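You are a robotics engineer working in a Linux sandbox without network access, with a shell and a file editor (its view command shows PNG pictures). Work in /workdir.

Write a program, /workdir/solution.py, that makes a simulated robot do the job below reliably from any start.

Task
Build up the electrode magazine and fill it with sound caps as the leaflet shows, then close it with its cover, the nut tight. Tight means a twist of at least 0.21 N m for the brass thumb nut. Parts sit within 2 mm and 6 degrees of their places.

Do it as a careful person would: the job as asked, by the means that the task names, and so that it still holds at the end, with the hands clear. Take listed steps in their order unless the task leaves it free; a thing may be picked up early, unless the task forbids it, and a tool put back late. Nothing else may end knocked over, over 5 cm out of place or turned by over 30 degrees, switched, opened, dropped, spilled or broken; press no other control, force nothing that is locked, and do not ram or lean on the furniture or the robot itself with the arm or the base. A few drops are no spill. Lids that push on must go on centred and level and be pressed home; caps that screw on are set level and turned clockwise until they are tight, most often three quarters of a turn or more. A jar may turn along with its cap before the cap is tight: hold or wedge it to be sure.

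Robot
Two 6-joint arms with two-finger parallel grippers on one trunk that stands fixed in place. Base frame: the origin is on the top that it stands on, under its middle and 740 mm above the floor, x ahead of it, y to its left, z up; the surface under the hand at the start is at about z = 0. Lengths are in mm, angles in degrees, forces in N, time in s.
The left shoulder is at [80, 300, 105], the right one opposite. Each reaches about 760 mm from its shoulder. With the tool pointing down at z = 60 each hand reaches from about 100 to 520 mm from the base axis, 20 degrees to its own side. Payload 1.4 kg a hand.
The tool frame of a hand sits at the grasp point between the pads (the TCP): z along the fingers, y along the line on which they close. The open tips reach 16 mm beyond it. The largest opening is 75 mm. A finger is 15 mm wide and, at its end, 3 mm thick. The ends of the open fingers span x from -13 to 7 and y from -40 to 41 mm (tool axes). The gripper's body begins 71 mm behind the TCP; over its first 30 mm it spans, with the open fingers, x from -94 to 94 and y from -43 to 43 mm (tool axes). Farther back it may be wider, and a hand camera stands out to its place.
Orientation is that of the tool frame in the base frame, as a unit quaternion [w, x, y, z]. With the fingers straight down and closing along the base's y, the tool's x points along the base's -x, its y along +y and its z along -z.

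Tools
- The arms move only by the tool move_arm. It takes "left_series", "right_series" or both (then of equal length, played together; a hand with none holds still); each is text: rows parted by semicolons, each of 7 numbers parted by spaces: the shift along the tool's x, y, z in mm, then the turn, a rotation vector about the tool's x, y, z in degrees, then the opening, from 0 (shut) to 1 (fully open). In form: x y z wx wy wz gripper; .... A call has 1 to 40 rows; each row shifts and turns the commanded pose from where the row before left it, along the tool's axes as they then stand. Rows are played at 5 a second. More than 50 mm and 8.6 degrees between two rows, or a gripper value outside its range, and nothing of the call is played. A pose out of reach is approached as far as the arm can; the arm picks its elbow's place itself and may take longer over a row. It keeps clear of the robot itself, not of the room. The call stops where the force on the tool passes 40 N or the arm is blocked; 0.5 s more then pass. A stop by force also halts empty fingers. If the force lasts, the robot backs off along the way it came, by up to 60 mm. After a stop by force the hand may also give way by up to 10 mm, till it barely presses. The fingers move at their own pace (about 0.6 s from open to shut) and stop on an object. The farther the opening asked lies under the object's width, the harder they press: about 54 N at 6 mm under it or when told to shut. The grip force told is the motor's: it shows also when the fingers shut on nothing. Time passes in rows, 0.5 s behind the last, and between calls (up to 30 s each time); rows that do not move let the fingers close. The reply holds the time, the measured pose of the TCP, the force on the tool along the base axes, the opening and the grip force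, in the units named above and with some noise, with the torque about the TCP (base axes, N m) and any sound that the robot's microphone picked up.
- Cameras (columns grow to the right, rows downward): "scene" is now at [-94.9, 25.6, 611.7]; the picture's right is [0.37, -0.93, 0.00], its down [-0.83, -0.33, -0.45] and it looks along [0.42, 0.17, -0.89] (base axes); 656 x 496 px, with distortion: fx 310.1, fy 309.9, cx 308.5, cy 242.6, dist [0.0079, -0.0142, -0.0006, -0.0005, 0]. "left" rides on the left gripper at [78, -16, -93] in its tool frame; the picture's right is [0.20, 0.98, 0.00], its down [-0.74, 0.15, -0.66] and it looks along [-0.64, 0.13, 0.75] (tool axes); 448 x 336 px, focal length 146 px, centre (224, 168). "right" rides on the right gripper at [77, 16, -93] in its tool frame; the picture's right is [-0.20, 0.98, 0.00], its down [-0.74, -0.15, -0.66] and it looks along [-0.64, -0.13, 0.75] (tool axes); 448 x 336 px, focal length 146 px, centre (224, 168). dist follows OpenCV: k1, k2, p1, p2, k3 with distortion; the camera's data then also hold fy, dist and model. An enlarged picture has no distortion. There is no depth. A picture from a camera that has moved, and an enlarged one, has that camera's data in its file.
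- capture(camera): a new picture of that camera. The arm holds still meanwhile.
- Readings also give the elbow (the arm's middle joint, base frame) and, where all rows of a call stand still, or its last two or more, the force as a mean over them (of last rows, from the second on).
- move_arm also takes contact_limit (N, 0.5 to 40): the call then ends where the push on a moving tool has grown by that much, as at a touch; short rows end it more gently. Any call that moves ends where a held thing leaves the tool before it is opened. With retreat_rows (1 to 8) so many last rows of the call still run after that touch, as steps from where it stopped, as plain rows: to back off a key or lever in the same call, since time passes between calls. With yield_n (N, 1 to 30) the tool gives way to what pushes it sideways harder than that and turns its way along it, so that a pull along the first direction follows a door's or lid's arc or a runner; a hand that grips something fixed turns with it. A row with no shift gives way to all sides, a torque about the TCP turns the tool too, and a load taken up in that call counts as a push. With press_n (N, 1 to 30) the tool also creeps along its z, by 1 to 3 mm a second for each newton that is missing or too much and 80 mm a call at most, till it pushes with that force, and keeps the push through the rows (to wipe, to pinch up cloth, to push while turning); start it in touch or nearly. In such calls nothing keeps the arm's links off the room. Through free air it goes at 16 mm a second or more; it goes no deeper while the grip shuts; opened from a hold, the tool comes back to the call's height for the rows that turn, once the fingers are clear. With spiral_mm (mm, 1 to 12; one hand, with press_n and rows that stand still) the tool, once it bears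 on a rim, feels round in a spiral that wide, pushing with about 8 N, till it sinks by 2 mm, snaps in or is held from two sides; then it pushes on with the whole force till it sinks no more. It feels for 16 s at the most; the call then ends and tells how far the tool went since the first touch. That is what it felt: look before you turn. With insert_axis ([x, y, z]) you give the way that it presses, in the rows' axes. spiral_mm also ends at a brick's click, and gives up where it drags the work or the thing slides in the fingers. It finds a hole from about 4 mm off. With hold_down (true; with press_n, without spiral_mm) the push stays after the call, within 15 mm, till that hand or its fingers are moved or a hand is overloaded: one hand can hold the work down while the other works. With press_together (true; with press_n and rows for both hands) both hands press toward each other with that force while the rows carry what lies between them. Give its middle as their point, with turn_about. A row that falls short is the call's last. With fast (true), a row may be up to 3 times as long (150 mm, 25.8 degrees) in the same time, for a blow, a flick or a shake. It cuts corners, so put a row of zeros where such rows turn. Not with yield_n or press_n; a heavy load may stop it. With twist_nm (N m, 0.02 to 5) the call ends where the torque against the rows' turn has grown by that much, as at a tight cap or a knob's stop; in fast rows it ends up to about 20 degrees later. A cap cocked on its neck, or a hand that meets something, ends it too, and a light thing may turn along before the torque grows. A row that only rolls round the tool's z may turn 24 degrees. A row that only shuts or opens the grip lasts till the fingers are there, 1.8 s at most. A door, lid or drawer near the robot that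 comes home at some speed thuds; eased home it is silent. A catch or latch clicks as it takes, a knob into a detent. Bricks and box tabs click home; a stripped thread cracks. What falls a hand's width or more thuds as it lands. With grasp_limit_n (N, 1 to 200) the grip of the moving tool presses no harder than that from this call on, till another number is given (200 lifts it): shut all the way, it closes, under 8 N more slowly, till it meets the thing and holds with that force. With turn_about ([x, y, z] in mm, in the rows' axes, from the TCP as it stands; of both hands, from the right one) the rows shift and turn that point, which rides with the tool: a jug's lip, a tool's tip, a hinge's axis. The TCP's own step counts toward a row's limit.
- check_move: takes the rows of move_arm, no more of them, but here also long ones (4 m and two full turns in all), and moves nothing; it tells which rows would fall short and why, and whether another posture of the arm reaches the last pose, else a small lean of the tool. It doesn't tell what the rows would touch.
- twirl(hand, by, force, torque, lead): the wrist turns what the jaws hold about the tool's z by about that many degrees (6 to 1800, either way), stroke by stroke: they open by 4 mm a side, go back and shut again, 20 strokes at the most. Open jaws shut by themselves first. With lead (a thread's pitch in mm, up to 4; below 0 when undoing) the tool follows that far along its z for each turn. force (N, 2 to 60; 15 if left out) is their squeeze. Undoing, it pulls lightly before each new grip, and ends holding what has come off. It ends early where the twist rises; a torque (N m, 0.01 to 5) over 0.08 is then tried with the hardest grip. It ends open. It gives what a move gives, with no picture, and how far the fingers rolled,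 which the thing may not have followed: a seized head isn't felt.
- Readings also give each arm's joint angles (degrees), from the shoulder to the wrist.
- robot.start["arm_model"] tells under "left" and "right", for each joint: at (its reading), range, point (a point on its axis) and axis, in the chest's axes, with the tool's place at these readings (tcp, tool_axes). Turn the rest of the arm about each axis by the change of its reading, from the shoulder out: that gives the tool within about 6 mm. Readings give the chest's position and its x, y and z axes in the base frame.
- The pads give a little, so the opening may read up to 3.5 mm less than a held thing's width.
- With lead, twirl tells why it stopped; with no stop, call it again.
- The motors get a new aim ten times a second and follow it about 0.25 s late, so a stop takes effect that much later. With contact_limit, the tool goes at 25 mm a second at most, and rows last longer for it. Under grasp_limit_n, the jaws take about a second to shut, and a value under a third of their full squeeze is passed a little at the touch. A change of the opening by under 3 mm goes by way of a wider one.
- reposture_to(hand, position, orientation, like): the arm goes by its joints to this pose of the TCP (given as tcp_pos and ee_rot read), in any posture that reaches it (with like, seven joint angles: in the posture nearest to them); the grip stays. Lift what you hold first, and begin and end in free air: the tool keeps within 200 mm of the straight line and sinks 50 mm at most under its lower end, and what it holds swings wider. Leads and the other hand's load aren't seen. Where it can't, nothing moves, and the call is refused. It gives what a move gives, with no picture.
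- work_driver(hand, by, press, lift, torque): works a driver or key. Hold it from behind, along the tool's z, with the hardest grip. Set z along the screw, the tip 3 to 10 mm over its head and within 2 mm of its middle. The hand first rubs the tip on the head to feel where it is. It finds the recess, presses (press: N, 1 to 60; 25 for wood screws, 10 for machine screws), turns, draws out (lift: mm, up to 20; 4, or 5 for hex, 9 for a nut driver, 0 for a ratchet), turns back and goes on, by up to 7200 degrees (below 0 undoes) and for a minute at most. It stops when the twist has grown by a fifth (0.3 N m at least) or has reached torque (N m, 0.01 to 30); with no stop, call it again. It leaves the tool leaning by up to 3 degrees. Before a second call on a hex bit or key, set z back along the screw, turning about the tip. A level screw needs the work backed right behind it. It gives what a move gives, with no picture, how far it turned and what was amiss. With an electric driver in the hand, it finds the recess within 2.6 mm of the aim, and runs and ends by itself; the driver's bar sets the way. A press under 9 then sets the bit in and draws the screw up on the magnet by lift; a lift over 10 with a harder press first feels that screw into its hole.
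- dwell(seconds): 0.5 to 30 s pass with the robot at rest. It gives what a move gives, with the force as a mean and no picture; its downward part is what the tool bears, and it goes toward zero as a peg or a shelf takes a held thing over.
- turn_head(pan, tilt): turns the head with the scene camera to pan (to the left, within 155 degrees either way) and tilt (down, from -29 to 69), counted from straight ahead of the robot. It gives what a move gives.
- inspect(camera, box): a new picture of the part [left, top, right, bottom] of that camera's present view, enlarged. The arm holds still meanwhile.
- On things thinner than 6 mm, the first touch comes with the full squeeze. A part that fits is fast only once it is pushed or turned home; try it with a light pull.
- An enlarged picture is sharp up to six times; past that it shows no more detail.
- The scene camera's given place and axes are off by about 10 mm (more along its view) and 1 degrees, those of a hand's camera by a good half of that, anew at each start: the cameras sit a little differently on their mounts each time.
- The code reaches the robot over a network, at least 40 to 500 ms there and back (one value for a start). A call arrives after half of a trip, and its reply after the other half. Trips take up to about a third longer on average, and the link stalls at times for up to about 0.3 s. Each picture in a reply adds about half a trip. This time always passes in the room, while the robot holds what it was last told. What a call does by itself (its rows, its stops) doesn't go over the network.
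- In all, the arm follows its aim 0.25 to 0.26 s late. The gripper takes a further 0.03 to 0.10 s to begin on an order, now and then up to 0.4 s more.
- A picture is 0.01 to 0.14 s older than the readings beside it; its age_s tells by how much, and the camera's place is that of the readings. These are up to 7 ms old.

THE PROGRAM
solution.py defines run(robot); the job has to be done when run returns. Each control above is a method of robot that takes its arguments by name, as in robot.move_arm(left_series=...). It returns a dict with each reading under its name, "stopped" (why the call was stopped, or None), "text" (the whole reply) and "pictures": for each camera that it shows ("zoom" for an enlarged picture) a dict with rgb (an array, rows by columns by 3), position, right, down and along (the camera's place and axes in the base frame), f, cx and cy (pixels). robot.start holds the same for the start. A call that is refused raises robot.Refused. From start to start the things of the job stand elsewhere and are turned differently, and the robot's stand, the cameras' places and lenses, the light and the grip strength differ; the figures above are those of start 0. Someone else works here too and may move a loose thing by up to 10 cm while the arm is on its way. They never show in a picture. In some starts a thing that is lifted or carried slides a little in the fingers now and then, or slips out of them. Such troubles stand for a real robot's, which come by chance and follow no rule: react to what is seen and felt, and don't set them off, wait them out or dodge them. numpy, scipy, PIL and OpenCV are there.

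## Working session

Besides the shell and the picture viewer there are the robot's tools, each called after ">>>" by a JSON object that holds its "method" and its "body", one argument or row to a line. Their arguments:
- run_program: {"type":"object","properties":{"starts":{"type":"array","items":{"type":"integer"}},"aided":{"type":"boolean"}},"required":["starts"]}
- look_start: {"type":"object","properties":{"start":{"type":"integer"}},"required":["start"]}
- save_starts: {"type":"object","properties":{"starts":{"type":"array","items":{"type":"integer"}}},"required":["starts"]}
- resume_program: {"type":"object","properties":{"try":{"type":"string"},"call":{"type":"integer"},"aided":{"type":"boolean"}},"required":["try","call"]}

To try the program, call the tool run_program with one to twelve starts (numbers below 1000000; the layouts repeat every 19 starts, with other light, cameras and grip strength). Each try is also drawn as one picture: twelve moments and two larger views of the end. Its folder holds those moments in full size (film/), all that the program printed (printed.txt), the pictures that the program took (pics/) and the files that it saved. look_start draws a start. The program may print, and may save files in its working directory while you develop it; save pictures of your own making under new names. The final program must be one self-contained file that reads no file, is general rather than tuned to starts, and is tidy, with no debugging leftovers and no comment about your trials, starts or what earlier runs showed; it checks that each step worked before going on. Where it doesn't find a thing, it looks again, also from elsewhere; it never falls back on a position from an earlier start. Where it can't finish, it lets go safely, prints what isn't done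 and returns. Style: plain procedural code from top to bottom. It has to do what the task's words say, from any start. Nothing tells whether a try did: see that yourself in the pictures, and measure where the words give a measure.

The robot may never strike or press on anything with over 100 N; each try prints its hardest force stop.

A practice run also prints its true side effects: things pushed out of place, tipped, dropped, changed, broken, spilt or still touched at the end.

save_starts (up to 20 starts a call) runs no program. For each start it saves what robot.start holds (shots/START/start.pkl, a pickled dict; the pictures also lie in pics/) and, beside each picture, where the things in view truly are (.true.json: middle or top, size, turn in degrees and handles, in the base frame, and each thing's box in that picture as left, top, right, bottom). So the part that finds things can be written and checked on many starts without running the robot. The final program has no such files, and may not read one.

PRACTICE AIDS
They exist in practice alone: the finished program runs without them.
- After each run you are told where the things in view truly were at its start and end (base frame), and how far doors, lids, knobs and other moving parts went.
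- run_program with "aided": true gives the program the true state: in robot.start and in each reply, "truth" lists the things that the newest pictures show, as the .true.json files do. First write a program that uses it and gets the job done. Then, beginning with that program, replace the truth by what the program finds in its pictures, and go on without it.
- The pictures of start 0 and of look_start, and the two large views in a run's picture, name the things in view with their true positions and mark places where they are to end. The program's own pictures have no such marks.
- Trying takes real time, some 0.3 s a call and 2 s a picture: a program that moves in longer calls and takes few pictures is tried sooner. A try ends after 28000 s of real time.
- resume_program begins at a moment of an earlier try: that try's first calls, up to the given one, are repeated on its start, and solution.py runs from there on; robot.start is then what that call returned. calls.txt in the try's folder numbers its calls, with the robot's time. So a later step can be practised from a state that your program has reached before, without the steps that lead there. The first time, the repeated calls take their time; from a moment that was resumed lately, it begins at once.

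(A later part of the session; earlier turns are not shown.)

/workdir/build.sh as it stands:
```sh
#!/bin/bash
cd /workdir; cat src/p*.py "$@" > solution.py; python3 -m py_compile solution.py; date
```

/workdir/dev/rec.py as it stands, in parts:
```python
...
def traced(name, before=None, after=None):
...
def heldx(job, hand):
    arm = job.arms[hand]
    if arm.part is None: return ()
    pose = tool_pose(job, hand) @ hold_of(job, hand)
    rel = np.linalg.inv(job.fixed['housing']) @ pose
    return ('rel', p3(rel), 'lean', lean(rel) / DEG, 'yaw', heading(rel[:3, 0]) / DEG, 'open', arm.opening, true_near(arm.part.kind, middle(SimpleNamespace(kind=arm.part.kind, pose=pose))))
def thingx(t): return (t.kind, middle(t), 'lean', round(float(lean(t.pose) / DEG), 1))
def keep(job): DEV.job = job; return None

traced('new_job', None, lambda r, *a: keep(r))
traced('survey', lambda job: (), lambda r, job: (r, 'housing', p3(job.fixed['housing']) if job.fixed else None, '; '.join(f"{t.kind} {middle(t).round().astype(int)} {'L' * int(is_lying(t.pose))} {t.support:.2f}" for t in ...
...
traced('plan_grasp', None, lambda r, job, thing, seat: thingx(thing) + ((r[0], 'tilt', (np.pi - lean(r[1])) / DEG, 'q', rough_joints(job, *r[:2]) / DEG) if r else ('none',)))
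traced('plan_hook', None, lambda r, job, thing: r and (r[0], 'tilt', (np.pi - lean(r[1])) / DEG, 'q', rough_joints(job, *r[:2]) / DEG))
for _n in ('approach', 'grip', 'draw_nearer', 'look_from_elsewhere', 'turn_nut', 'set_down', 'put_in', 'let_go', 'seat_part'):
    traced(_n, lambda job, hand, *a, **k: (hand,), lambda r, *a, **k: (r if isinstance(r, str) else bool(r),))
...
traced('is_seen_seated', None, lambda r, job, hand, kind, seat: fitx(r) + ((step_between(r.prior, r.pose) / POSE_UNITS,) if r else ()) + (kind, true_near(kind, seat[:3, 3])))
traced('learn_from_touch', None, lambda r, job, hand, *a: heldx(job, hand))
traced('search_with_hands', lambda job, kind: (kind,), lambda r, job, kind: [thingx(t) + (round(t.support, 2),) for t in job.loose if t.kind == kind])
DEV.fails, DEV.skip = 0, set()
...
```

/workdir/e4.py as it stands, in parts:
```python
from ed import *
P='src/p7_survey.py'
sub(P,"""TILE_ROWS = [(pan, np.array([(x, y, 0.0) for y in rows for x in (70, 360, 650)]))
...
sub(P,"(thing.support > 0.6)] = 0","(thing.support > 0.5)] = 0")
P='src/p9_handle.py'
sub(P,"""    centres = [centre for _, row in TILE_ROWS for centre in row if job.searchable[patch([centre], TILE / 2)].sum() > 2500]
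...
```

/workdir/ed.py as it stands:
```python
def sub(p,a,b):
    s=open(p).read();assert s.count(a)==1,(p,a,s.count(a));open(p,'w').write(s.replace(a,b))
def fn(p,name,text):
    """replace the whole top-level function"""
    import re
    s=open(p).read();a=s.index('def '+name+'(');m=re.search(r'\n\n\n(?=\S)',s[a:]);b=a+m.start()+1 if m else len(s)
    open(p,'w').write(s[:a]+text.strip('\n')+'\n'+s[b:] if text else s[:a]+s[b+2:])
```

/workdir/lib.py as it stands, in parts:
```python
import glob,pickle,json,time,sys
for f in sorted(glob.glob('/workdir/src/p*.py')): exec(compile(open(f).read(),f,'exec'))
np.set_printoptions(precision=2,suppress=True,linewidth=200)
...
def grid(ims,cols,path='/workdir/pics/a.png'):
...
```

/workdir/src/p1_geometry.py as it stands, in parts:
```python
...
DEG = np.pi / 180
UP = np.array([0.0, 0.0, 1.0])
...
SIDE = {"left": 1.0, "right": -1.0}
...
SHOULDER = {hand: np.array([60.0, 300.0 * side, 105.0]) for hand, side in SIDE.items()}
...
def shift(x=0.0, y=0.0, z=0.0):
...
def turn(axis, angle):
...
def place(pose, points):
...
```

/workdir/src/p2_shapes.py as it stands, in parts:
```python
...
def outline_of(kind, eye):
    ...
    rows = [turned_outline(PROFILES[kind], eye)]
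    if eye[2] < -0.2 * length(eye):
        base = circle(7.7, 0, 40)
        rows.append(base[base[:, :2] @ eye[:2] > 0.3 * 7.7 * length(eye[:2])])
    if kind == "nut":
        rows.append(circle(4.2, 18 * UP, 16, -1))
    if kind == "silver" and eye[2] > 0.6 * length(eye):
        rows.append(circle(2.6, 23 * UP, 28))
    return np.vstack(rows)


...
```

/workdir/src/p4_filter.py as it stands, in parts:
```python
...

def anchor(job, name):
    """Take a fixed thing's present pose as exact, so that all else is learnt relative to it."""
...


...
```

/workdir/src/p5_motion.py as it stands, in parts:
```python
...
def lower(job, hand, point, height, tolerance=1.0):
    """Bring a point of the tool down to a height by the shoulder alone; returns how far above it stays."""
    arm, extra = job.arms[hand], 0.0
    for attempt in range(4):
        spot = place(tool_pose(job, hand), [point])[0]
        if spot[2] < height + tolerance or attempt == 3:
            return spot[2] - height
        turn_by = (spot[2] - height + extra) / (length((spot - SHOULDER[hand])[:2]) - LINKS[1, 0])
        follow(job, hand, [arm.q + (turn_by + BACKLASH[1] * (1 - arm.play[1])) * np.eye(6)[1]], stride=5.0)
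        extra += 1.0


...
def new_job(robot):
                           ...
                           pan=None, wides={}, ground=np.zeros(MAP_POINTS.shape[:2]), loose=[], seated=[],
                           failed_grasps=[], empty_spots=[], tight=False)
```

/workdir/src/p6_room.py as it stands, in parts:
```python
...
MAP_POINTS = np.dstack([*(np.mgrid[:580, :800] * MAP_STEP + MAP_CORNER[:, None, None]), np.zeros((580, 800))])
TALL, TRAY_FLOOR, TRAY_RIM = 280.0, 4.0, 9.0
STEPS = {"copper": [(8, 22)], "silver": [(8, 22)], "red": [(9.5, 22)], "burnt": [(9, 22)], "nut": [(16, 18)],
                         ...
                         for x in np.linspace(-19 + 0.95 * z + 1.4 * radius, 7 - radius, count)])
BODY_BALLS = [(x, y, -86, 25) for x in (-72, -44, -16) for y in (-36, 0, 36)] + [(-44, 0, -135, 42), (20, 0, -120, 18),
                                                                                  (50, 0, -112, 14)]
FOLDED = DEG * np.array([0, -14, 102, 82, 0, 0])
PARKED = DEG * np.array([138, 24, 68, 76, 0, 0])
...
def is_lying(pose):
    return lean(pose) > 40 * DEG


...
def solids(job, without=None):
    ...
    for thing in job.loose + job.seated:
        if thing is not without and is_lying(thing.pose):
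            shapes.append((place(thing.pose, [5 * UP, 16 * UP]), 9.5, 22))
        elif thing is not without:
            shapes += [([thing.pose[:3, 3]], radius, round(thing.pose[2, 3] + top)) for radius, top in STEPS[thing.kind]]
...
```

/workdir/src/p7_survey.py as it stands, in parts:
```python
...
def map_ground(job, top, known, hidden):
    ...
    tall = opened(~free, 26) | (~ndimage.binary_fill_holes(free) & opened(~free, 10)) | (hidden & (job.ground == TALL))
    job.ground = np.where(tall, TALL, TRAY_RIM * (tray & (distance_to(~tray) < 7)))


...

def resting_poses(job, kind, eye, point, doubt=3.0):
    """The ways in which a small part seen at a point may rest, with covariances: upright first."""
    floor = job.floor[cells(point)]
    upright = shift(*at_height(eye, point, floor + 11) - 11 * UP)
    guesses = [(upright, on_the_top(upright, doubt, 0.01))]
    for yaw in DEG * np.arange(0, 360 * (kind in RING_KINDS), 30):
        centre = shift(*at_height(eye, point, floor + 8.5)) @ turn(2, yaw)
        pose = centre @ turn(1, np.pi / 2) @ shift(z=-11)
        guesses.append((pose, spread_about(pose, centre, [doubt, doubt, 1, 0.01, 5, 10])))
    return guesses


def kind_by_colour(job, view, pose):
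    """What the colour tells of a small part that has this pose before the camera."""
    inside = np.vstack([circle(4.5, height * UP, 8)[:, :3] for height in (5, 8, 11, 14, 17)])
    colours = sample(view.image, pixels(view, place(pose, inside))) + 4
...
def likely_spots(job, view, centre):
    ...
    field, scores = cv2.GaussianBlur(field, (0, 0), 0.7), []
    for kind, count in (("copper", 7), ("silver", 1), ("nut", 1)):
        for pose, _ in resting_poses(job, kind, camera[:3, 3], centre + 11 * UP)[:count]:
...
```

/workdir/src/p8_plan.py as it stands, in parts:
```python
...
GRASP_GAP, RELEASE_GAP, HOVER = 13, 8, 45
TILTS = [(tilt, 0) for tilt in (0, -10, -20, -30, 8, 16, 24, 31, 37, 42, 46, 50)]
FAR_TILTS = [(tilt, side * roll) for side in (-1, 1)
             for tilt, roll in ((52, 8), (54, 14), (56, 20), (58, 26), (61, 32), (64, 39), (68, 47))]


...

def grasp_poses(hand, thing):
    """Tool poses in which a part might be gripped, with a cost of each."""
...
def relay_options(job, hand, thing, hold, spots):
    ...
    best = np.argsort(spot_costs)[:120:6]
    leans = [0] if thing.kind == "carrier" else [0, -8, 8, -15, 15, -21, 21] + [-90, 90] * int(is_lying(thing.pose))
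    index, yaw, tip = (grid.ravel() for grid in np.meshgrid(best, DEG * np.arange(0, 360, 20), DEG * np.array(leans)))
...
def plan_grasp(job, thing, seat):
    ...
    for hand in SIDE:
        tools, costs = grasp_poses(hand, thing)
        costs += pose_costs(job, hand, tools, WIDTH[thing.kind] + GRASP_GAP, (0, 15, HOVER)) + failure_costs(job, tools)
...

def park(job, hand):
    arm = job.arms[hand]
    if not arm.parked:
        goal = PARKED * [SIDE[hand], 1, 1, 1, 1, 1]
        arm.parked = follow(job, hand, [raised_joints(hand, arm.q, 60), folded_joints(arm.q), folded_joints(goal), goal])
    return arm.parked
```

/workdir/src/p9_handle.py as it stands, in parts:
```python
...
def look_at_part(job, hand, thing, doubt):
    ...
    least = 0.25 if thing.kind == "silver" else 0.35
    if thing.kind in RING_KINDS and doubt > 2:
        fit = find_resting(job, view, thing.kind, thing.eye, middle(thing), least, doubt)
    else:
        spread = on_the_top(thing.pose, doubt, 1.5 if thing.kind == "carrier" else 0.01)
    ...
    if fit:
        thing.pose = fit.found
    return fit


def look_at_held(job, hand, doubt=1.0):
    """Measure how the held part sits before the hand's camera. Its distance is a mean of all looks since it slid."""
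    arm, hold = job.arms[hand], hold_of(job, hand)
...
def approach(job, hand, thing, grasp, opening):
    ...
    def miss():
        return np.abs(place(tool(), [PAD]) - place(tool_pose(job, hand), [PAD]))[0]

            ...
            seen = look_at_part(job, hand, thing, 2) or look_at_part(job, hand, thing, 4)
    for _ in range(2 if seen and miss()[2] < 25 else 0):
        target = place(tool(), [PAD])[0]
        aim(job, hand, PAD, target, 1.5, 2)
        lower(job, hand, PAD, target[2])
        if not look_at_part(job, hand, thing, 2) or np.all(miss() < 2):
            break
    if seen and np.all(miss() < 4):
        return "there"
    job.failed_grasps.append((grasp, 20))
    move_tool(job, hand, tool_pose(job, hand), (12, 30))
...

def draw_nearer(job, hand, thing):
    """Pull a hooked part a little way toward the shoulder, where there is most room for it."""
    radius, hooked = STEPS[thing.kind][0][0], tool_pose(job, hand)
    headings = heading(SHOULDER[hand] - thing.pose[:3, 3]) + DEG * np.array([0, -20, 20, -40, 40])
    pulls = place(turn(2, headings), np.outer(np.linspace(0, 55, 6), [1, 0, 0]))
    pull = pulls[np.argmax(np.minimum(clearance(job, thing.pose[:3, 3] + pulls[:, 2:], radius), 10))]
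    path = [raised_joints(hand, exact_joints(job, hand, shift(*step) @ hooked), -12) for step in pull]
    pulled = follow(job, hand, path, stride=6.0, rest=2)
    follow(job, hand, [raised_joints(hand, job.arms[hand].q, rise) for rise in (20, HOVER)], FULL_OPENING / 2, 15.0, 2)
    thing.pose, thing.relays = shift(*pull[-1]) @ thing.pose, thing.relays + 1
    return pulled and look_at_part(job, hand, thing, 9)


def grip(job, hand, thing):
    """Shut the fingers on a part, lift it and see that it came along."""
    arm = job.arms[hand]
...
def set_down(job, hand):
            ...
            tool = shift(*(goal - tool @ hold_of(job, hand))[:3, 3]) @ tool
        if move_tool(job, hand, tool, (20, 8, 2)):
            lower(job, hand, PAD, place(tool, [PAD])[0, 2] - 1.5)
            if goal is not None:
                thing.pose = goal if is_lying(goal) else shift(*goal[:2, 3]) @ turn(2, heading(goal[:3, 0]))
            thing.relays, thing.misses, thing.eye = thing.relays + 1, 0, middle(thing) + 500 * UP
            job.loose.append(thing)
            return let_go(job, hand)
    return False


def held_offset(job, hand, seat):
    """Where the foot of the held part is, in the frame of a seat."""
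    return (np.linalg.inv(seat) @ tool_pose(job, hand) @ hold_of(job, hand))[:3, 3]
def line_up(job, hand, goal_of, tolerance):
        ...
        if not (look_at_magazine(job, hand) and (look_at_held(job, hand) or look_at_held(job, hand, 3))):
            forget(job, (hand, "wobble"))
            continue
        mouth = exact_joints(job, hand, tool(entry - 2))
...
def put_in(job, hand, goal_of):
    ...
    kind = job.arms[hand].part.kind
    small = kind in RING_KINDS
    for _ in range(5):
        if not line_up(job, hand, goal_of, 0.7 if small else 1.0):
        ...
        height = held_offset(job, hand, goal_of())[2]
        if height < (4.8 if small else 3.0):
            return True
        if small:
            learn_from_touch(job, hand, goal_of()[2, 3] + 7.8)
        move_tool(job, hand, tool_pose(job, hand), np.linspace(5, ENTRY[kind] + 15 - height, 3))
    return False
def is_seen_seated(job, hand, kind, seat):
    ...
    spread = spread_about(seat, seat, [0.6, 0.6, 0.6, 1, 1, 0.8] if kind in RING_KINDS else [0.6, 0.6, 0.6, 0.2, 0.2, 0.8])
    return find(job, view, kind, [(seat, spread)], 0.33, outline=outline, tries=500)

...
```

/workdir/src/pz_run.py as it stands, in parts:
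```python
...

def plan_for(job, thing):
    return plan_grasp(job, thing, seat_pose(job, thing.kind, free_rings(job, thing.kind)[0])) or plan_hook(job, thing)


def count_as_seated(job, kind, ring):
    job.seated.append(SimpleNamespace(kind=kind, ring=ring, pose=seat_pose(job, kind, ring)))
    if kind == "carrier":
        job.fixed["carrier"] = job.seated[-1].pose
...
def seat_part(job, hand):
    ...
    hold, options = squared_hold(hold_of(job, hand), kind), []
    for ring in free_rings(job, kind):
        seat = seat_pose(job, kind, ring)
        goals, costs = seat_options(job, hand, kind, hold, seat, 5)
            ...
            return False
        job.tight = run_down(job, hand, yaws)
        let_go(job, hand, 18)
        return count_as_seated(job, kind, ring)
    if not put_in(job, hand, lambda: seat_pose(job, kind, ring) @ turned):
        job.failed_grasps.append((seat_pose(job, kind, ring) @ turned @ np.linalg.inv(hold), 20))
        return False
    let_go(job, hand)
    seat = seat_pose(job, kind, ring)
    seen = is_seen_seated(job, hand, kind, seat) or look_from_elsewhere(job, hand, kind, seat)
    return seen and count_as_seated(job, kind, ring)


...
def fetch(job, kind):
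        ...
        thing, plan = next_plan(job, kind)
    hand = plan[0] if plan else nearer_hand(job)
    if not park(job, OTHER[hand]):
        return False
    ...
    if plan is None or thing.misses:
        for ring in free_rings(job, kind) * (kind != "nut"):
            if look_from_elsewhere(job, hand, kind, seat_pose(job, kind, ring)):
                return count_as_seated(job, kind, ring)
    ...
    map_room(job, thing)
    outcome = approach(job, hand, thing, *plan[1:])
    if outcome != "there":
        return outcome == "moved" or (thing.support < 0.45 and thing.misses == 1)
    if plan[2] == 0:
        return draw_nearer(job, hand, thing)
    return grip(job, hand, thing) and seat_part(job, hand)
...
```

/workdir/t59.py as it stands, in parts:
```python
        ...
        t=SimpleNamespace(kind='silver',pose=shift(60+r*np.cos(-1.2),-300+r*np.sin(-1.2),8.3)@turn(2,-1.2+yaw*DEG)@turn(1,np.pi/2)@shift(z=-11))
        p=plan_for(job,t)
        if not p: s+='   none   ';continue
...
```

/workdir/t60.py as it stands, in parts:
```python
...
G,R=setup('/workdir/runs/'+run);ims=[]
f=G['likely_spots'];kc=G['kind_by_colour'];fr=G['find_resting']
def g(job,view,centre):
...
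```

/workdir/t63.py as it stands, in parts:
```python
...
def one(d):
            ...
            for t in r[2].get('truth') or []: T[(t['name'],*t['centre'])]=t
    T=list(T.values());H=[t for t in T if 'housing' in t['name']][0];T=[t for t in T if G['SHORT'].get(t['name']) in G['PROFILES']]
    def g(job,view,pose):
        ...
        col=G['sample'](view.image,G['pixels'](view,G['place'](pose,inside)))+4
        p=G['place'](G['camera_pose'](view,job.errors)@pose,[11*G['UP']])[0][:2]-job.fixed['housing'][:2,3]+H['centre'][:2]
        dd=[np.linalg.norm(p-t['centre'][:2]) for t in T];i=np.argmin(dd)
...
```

```bash
cd /workdir && sed -i "s/H=\[t for t in T if 'housing' in t\['name'\]\]\[0\];//; s/-job.fixed\['housing'\]\[:2,3\]+H\['centre'\]\[:2\]//" t63.py && ((time python3 t63.py 031 230; time python3 t63.py 029,025 110) > /tmp/t63.out 2>&1 &) ; cd /workdir && cat > e1.py <<'E'
from ed import *
P=lambda n:'/workdir/src/'+n+'.py'
# shapes
sub(P('p2_shapes'),'''    if eye[2] < -0.2 * length(eye):
        base = circle(7.7, 0, 40)
        rows.append(base[base[:, :2] @ eye[:2] > 0.3 * 7.7 * length(eye[:2])])
    if kind == "nut":
        rows.append(circle(4.2, 18 * UP, 16, -1))
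''','''    if eye[2] < -0.2 * length(eye):
        radius = PROFILES[kind][0][0] + 0.3
        base = circle(radius, 0, 40)
        rows.append(base[base[:, :2] @ eye[:2] > 0.3 * radius * length(eye[:2])])
    if kind == "nut" and abs(eye[2] - 9) > 0.15 * length(eye):
        rows.append(circle(4.2, 18 * UP * (eye[2] > 9), 16, -1))
''')
# filter
sub(P('p4_filter'),'''def anchor(job, name):''','''def unsettle(job, hand):
    """After a look in vain, allow that the hand is farther from where it is thought to be."""
    forget(job, (hand, "wobble"), spread=np.diag((3 * ARM_ERRORS["wobble"]) ** 2))


def anchor(job, name):''')
# motion
sub(P('p5_motion'),'''    arm, extra = job.arms[hand], 0.0
    for attempt in range(4):
        spot = place(tool_pose(job, hand), [point])[0]
        if spot[2] < height + tolerance or attempt == 3:
            return spot[2] - height
        turn_by = (spot[2] - height + extra) / (length((spot - SHOULDER[hand])[:2]) - LINKS[1, 0])
        follow(job, hand, [arm.q + (turn_by + BACKLASH[1] * (1 - arm.play[1])) * np.eye(6)[1]], stride=5.0)
        extra += 1.0
''','''    arm = job.arms[hand]
    for attempt in range(4):
        spot = place(tool_pose(job, hand), [point])[0]
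        if spot[2] < height + tolerance or attempt == 3:
            return spot[2] - height
        drop = min(spot[2] - height, 6 if attempt else 30) + attempt
        turn_by = drop / (length((spot - SHOULDER[hand])[:2]) - LINKS[1, 0])
        follow(job, hand, [arm.q + (turn_by + BACKLASH[1] * (1 - arm.play[1])) * np.eye(6)[1]], stride=5.0)
''')
sub(P('p5_motion'),'failed_grasps=[], empty_spots=[], tight=False)','failed_grasps=[], empty_spots=[], unseen=[], tight=False)')
# room
sub(P('p6_room'),'280.0, 4.0, 9.0','280.0, 4.0, 10.0')
sub(P('p6_room'),'''BODY_BALLS = [(x, y, -86, 25) for x in (-72, -44, -16) for y in (-36, 0, 36)] + [(-44, 0, -135, 42), (20, 0, -120, 18),
                                                                                  (50, 0, -112, 14)]
''','''BODY_BALLS = ([(x, y, -86, 25) for x in (-72, -44, -16) for y in (-36, 0, 36)]
              + [(-44, 0, -135, 42), (20, 0, -120, 18), (50, 0, -112, 14)] + [(-90, y, -65, 14) for y in (-25, 0, 25)])
''')
sub(P('p6_room'),'return lean(pose) > 40 * DEG','return np.abs(lean(pose) - np.pi / 2) < 50 * DEG')
sub(P('p6_room'),'''        if thing is not without and is_lying(thing.pose):
            shapes.append((place(thing.pose, [5 * UP, 16 * UP]), 9.5, 22))
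''','''        if thing is not without and lean(thing.pose) > 40 * DEG:
            radius = STEPS[thing.kind][0][0]
            shapes.append((place(thing.pose, [5 * UP, 16 * UP]), radius + 1.5, max(22, 2 * radius)))
''')
# survey
fn(P('p7_survey'),'resting_poses','''
def resting_poses(job, kind, eye, point, doubt=3.0):
    """The ways in which a small part seen at a point may rest, with covariances: upright first."""
    floor, (radius, height) = job.floor[cells(point)], STEPS[kind][0]
    centre = shift(*at_height(eye, point, floor + height / 2))
    flat = [centre @ turn(0, flip) @ shift(z=-height / 2) for flip in (0, np.pi)]
    guesses = [(pose, on_the_top(pose, doubt, 0.01)) for pose in flat]
    propped = (-22, 22) if job.edges[cells(point)] < 14 else ()
    for pitch in DEG * np.array((0, *propped)):
        for yaw in DEG * np.arange(0, 360 * (kind != "burnt"), 30):
            centre = shift(*at_height(eye, point, floor + radius + 8 * abs(pitch))) @ turn(2, yaw)
            pose = centre @ turn(1, np.pi / 2 + pitch) @ shift(z=-height / 2)
            guesses.append((pose, spread_about(pose, centre, [doubt, doubt, 1, 0.01, 5, 10])))
    return guesses[:1] + guesses[2:] + guesses[1:2] * (kind == "nut")
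''')
fn(P('p7_survey'),'find_resting','''
def find_resting(job, view, kind, eye, point, least, doubt=3.0, before=None):
    """Fit a small part seen from eye at a point. It rests upright, or as before, unless another way fits far better."""
    def bonus(pose):
        return 0.1 * (lean(pose) < DEG or (before is not None and pose[:3, 2] @ before[:3, 2] > 0.85))

    guesses = [(pose, spread, bonus(pose)) for pose, spread in resting_poses(job, kind, eye, point, doubt)]
    return find(job, view, kind, guesses, least, lambda fit: kind_by_colour(job, view, fit.pose) == kind,
                tries=int(100 * doubt))
''')
sub(P('p7_survey'),'(("copper", 7), ("silver", 1), ("nut", 1))','(("copper", 7), ("silver", 1), ("nut", 7))')
sub(P('p7_survey'),'''    job.ground = np.where(tall, TALL, TRAY_RIM * (tray & (distance_to(~tray) < 7)))
''','''    rim = tray & (distance_to(~tray) < 7)
    job.ground, job.edges = np.where(tall, TALL, TRAY_RIM * rim), distance_to(rim | known)
''')
# plan
sub(P('p8_plan'),'''FAR_TILTS = [(tilt, side * roll) for side in (-1, 1)
             for tilt, roll in ((52, 8), (54, 14), (56, 20), (58, 26), (61, 32), (64, 39), (68, 47))]
''','''FAR_TILTS = [(tilt, roll) for tilt in range(44, 69, 2) for roll in range(-48, 49, 6)]
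''')
sub(P('p8_plan'),'''TILTS = [(tilt, 0) for tilt in (0, -10, -20, -30, 8, 16, 24, 31, 37, 42, 46, 50)]
''','''TILTS = (0, -10, -20, -30, 8, 16, 24, 31, 37, 42, 46, 50)
''')
fn(P('p8_plan'),'grasp_poses','''
def tools_at(tools, point, centre, opening, lowest):
    """Turned tools moved so that a point of each is over a centre and its lowest fingertip has a height."""
    tips = np.vstack([finger_points(FINGER_HULLS[0][:4], opening, side) for side in (-1, 1)])
    tools[:, :2, 3] = centre[:2] - tools[:, :2, :3] @ point
    tools[:, 2, 3] = lowest - place(tools, tips)[..., 2].min(1)
    return tools


def grasp_poses(job, hand, thing):
    """Tool poses in which a part might be gripped with nothing else between the fingers, with a cost of each."""
    kind, pose, opening = thing.kind, thing.pose, WIDTH[thing.kind] + GRASP_GAP
    if is_lying(pose):
        yaws, tilts, rises = heading(pose[:3, 2]) + np.array([0, np.pi]), np.arange(-35, 51, 5), (0, 2.5)
        centre = place(pose, [{"red": 16, "nut": 12}.get(kind, 9.5) * UP])[0]
        lowest = centre[2] - 5
    else:
        yaws, tilts, rises = heading(pose[:3, 3] - SHOULDER[hand]) + DEG * np.arange(0, 360, 10), TILTS, (0, 5)
        centre = pose[:3, 3]
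        lowest = centre[2] + (GRIP_HEIGHT[kind] if pose[2, 2] > 0 else -14)
    yaw, tilt, rise = (grid.ravel() for grid in np.meshgrid(yaws, DEG * np.array(tilts), rises))
    tools = tools_at(tool_turn(yaw, tilt), PAD, centre, opening, lowest + rise)
    between = place(tools, np.linspace((1, -opening / 2, 16), (1, opening / 2, 16), 9))
    costs = (tilt / (25 * DEG)) ** 2 * (not is_lying(pose)) + 8 * (rise > 0)
    return tools, np.where(clearance(job, between, 4) > 0, costs, np.inf)
''')
sub(P('p8_plan'),'''[0, -8, 8, -15, 15, -21, 21] + [-90, 90] * int(is_lying(thing.pose))''','''[0, -8, 8, -15, 15, -21, 21] + [-90, 90, -98, 98] * int(lean(thing.pose) > 1)''')
sub(P('p8_plan'),'tools, costs = grasp_poses(hand, thing)','tools, costs = grasp_poses(job, hand, thing)')
fn(P('p8_plan'),'plan_hook','''
def plan_drag(job, thing):
    """The hand, tool pose and opening with which to drag a part that is too far to lift.

    The hand is rolled to keep its camera off the top. It pinches a cap, or hooks its shut tips into a bore.
    """
    hand = min(SIDE, key=lambda hand: length(thing.pose[:3, 3] - SHOULDER[hand]))
    out = thing.pose[:3, 3] - SHOULDER[hand]
    if length(out[:2]) < 600 or is_lying(thing.pose):
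        return None
    tilt, roll = DEG * np.array(FAR_TILTS).T
    tools = tool_turn(heading(out), tilt, roll)
    if thing.kind in RING_KINDS:
        opening = WIDTH[thing.kind] + 17
        tools = tools_at(tools, np.array([5, 0, 13]), thing.pose[:3, 3], opening, thing.pose[2, 3] + 4.5)
    else:
        opening, corners = 0, place(tools, [finger_points(FINGER_HULLS[0][1], 0, side) for side in (-1, 1)])
        bore = thing.pose[:3, 3] + place(turn(2, heading(out)), [(1, 0, STEPS[thing.kind][-1][1] - 2)])
        tools[:, :3, 3] = bore - corners.mean(1) + np.outer(np.abs(np.diff(corners[..., 2])) / 2, UP)
    costs = pose_costs(job, hand, tools, opening, (0, HOVER)) + np.abs(roll) / (4 * DEG) + failure_costs(job, tools)
    return (hand, tools[np.argmin(costs)], opening) if costs.min() < np.inf else None
''')
fn(P('p8_plan'),'park','''
def park(job, hand):
    arm, goal = job.arms[hand], PARKED * [SIDE[hand], 1, 1, 1, 1, 1]
    for _ in range(2):
        arm.parked = arm.parked or follow(job, hand, [raised_joints(hand, arm.q, 60), folded_joints(arm.q),
                                                      folded_joints(goal), goal])
    return arm.parked
''')
# handle
sub(P('p9_handle'),'''    if thing.kind in RING_KINDS and doubt > 2:
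        fit = find_resting(job, view, thing.kind, thing.eye, middle(thing), least, doubt)
''','''    if thing.kind in PROFILES and doubt > 2:
        fit = find_resting(job, view, thing.kind, thing.eye, middle(thing), least, doubt, thing.pose)
''')
sub(P('p9_handle'),'''    if fit:
        thing.pose = fit.found
    return fit
''','''    if fit:
        thing.pose = fit.found
    else:
        unsettle(job, hand)
    return fit
''')
fn(P('p9_handle'),'learn_from_touch','')
sub(P('p9_handle'),'''    for _ in range(2 if seen and miss()[2] < 25 else 0):
        target = place(tool(), [PAD])[0]
        aim(job, hand, PAD, target, 1.5, 2)
        lower(job, hand, PAD, target[2])
        if not look_at_part(job, hand, thing, 2) or np.all(miss() < 2):
            break
    if seen and np.all(miss() < 4):
        return "there"
''','''    for attempt in range(2 if seen and miss()[2] < 25 else 0):
        if attempt and miss()[2] < 3:
            follow(job, hand, [raised_joints(hand, job.arms[hand].q, 7 - miss()[2])], stride=10.0)
        target = place(tool(), [PAD])[0]
        aim(job, hand, PAD, target, 1.5, 2)
        lower(job, hand, PAD, target[2])
        if not look_at_part(job, hand, thing, 2) or np.all(np.abs(miss()) < 2.5):
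            break
    if seen and length(miss()[:2]) < 4.5 and miss()[2] < 4:
        return "there"
''')
sub(P('p9_handle'),'return np.abs(place(tool(), [PAD]) - place(tool_pose(job, hand), [PAD]))[0]','return (place(tool_pose(job, hand), [PAD]) - place(tool(), [PAD]))[0]')
fn(P('p9_handle'),'draw_nearer','''
def draw_nearer(job, hand, thing):
    """Pull a hooked or pinched part a little way toward the shoulder, where there is most room for it."""
    radius, start, pinched = STEPS[thing.kind][0][0], tool_pose(job, hand), thing.kind in RING_KINDS
    headings = heading(SHOULDER[hand] - thing.pose[:3, 3]) + DEG * np.array([0, -20, 20, -40, 40])
    pulls = place(turn(2, headings), np.outer(np.linspace(0, 90 if pinched else 55, 6), [1, 0, 0]))
    pull = pulls[np.argmax(np.minimum(clearance(job, thing.pose[:3, 3] + pulls[:, 1:], radius), 25 if pinched else 10))]
    follow(job, hand, [], 0.0, rest=2)
    path = [raised_joints(hand, exact_joints(job, hand, shift(*step) @ start), 0 if pinched else -12) for step in pull]
    pulled = follow(job, hand, path, stride=6.0, rest=2)
    follow(job, hand, [], pinched * FULL_OPENING / 2, rest=2)
    follow(job, hand, [raised_joints(hand, job.arms[hand].q, rise) for rise in (20, HOVER)], FULL_OPENING / 2, 15.0, 2)
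    thing.pose, thing.relays = shift(*pull[-1]) @ thing.pose, thing.relays + 1
    return pulled and look_at_part(job, hand, thing, 9)
''')
sub(P('p9_handle'),'''        if move_tool(job, hand, tool, (20, 8, 2)):
            lower(job, hand, PAD, place(tool, [PAD])[0, 2] - 1.5)
            if goal is not None:
''','''        if move_tool(job, hand, tool, (20, 8, 2)) and (lower(job, hand, PAD, place(tool, [PAD])[0, 2] - 1.5) < 8 or goal is None):
            if goal is not None:
''')
sub(P('p9_handle'),'''            return let_go(job, hand)
    return False


def held_offset''','''            return let_go(job, hand)
        move_tool(job, hand, tool_pose(job, hand), (12, HOVER))
    return False


def held_offset''')
sub(P('p9_handle'),'''            forget(job, (hand, "wobble"))
            continue''','''            unsettle(job, hand)
            continue''')
sub(P('p9_handle'),'''    small = kind in RING_KINDS
    for _ in range(5):''','''    small = kind in RING_KINDS
    for _ in range(4):''')
sub(P('p9_handle'),'''        if height < (4.8 if small else 3.0):
            return True
        if small:
            learn_from_touch(job, hand, goal_of()[2, 3] + 7.8)
''','''        if height < (6.3 if small else 3.0):
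            return True
''')
sub(P('p9_handle'),'''    return find(job, view, kind, [(seat, spread)], 0.33, outline=outline, tries=500)''','''    return find(job, view, kind, [(seat, spread)], 0.5 if kind == "red" else 0.33, outline=outline, tries=500)''')
# run
fn(P('pz_run'),'plan_for','''
def plan_for(job, thing):
    """How to move a part on: whether by dragging, and the hand, its pose and its opening. None if there is no way."""
    grasp = plan_grasp(job, thing, seat_pose(job, thing.kind, free_rings(job, thing.kind)[0]))
    plan = grasp or plan_drag(job, thing)
    return plan and (grasp is None, *plan)
''')
sub(P('pz_run'),'''        job.tight = run_down(job, hand, yaws)
        let_go(job, hand, 18)
        return count_as_seated(job, kind, ring)
    if not put_in(job, hand, lambda: seat_pose(job, kind, ring) @ turned):
        job.failed_grasps.append((seat_pose(job, kind, ring) @ turned @ np.linalg.inv(hold), 20))
        return False
    let_go(job, hand)
    seat = seat_pose(job, kind, ring)
    seen = is_seen_seated(job, hand, kind, seat) or look_from_elsewhere(job, hand, kind, seat)
    return seen and count_as_seated(job, kind, ring)
''','''        job.tight = run_down(job, hand, yaws) or (nut_height(job, hand) is not None and run_down(job, hand, yaws))
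    elif not put_in(job, hand, lambda: seat_pose(job, kind, ring) @ turned):
        job.failed_grasps.append((seat_pose(job, kind, ring) @ turned @ np.linalg.inv(hold), 20))
        return False
    let_go(job, hand, 18 if kind == "nut" else RELEASE_GAP)
    seat = seat_pose(job, kind, ring)
    if job.tight or is_seen_seated(job, hand, kind, seat) or look_from_elsewhere(job, hand, kind, seat):
        return count_as_seated(job, kind, ring)
    job.unseen.append((kind, ring))
    return False
''')
sub(P('pz_run'),'''    hand = plan[0] if plan else nearer_hand(job)
''','''    drag, hand, *grasp = plan or (False, nearer_hand(job))
''')
sub(P('pz_run'),'''        for ring in free_rings(job, kind) * (kind != "nut"):
            if look_from_elsewhere(job, hand, kind, seat_pose(job, kind, ring)):''','''        for ring in free_rings(job, kind):
            if (kind, ring) in job.unseen and look_from_elsewhere(job, hand, kind, seat_pose(job, kind, ring)):''')
sub(P('pz_run'),'approach(job, hand, thing, *plan[1:])','approach(job, hand, thing, *grasp)')
sub(P('pz_run'),'    if plan[2] == 0:\n','    if drag:\n')
sub('/workdir/dev/rec.py',"traced('plan_hook'","traced('plan_drag'")
sub('/workdir/dev/rec.py',"traced('learn_from_touch', None, lambda r, job, hand, *a: heldx(job, hand))\n","")
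E
python3 e1.py && ./build.sh dev/rec.py && python3 -c "exec(open('/workdir/lib.py').read())"; cat /tmp/t63.out
```

```text
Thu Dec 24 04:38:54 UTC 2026
```

```bash
cd /workdir && ls -la src dev && cat /tmp/t63.out | tail -5 && ls -la /tmp/col_* && wc -l src/*.py
```

```text
dev:
total 220
drwxr-xr-x  2 agent agent  4096 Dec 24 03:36 .
drwxr-xr-x 15 agent agent  4096 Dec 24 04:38 ..
-rw-r--r--  1 agent agent  3021 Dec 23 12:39 exp1.py
-rw-r--r--  1 agent agent  1444 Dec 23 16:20 exp10.py
-rw-r--r--  1 agent agent  1416 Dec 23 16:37 exp11.py
-rw-r--r--  1 agent agent  2273 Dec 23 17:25 exp12.py
-rw-r--r--  1 agent agent  1237 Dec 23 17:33 exp13.py
-rw-r--r--  1 agent agent  2813 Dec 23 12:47 exp2.py
-rw-r--r--  1 agent agent  3483 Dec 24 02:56 exp28.py
-rw-r--r--  1 agent agent  2837 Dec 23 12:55 exp3.py
-rw-r--r--  1 agent agent  1218 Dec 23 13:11 exp4.py
-rw-r--r--  1 agent agent  1447 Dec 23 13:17 exp5.py
-rw-r--r--  1 agent agent  1003 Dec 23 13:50 exp6.py
-rw-r--r--  1 agent agent  1198 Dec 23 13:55 exp7.py
-rw-r--r--  1 agent agent  1101 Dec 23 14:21 exp8.py
-rw-r--r--  1 agent agent   987 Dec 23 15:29 exp9.py
-rw-r--r--  1 agent agent  3003 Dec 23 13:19 kin.py
-rw-r--r--  1 agent agent    81 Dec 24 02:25 nutonly.py
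-rw-r--r--  1 agent agent  6838 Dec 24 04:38 rec.py
-rw-r--r--  1 agent agent    69 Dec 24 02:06 silveronly.py
-rw-r--r--  1 agent agent   127 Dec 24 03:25 smoke.py
-rw-r--r--  1 agent agent 62854 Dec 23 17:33 state.py
-rw-r--r--  1 agent agent 62778 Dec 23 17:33 state_017_276.py
-rw-r--r--  1 agent agent  2048 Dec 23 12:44 vis.py

src:
total 124
drwxr-xr-x  2 agent agent  4096 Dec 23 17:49 .
drwxr-xr-x 15 agent agent  4096 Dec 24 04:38 ..
-rw-r--r--  1 agent agent  5916 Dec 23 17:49 p1_geometry.py
-rw-r--r--  1 agent agent  7092 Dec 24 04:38 p2_shapes.py
-rw-r--r--  1 agent agent  8145 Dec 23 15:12 p3_vision.py
-rw-r--r--  1 agent agent  8788 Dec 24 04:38 p4_filter.py
-rw-r--r--  1 agent agent  9296 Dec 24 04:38 p5_motion.py
-rw-r--r--  1 agent agent  5506 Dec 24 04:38 p6_room.py
-rw-r--r--  1 agent agent 15950 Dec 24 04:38 p7_survey.py
-rw-r--r--  1 agent agent 12240 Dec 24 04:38 p8_plan.py
-rw-r--r--  1 agent agent 15701 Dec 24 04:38 p9_handle.py
-rw-r--r--  1 agent agent  5211 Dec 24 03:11 pa_nut.py
-rw-r--r--  1 agent agent  5526 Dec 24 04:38 pz_run.pyls: cannot access '/tmp/col_*': No such file or directory
```

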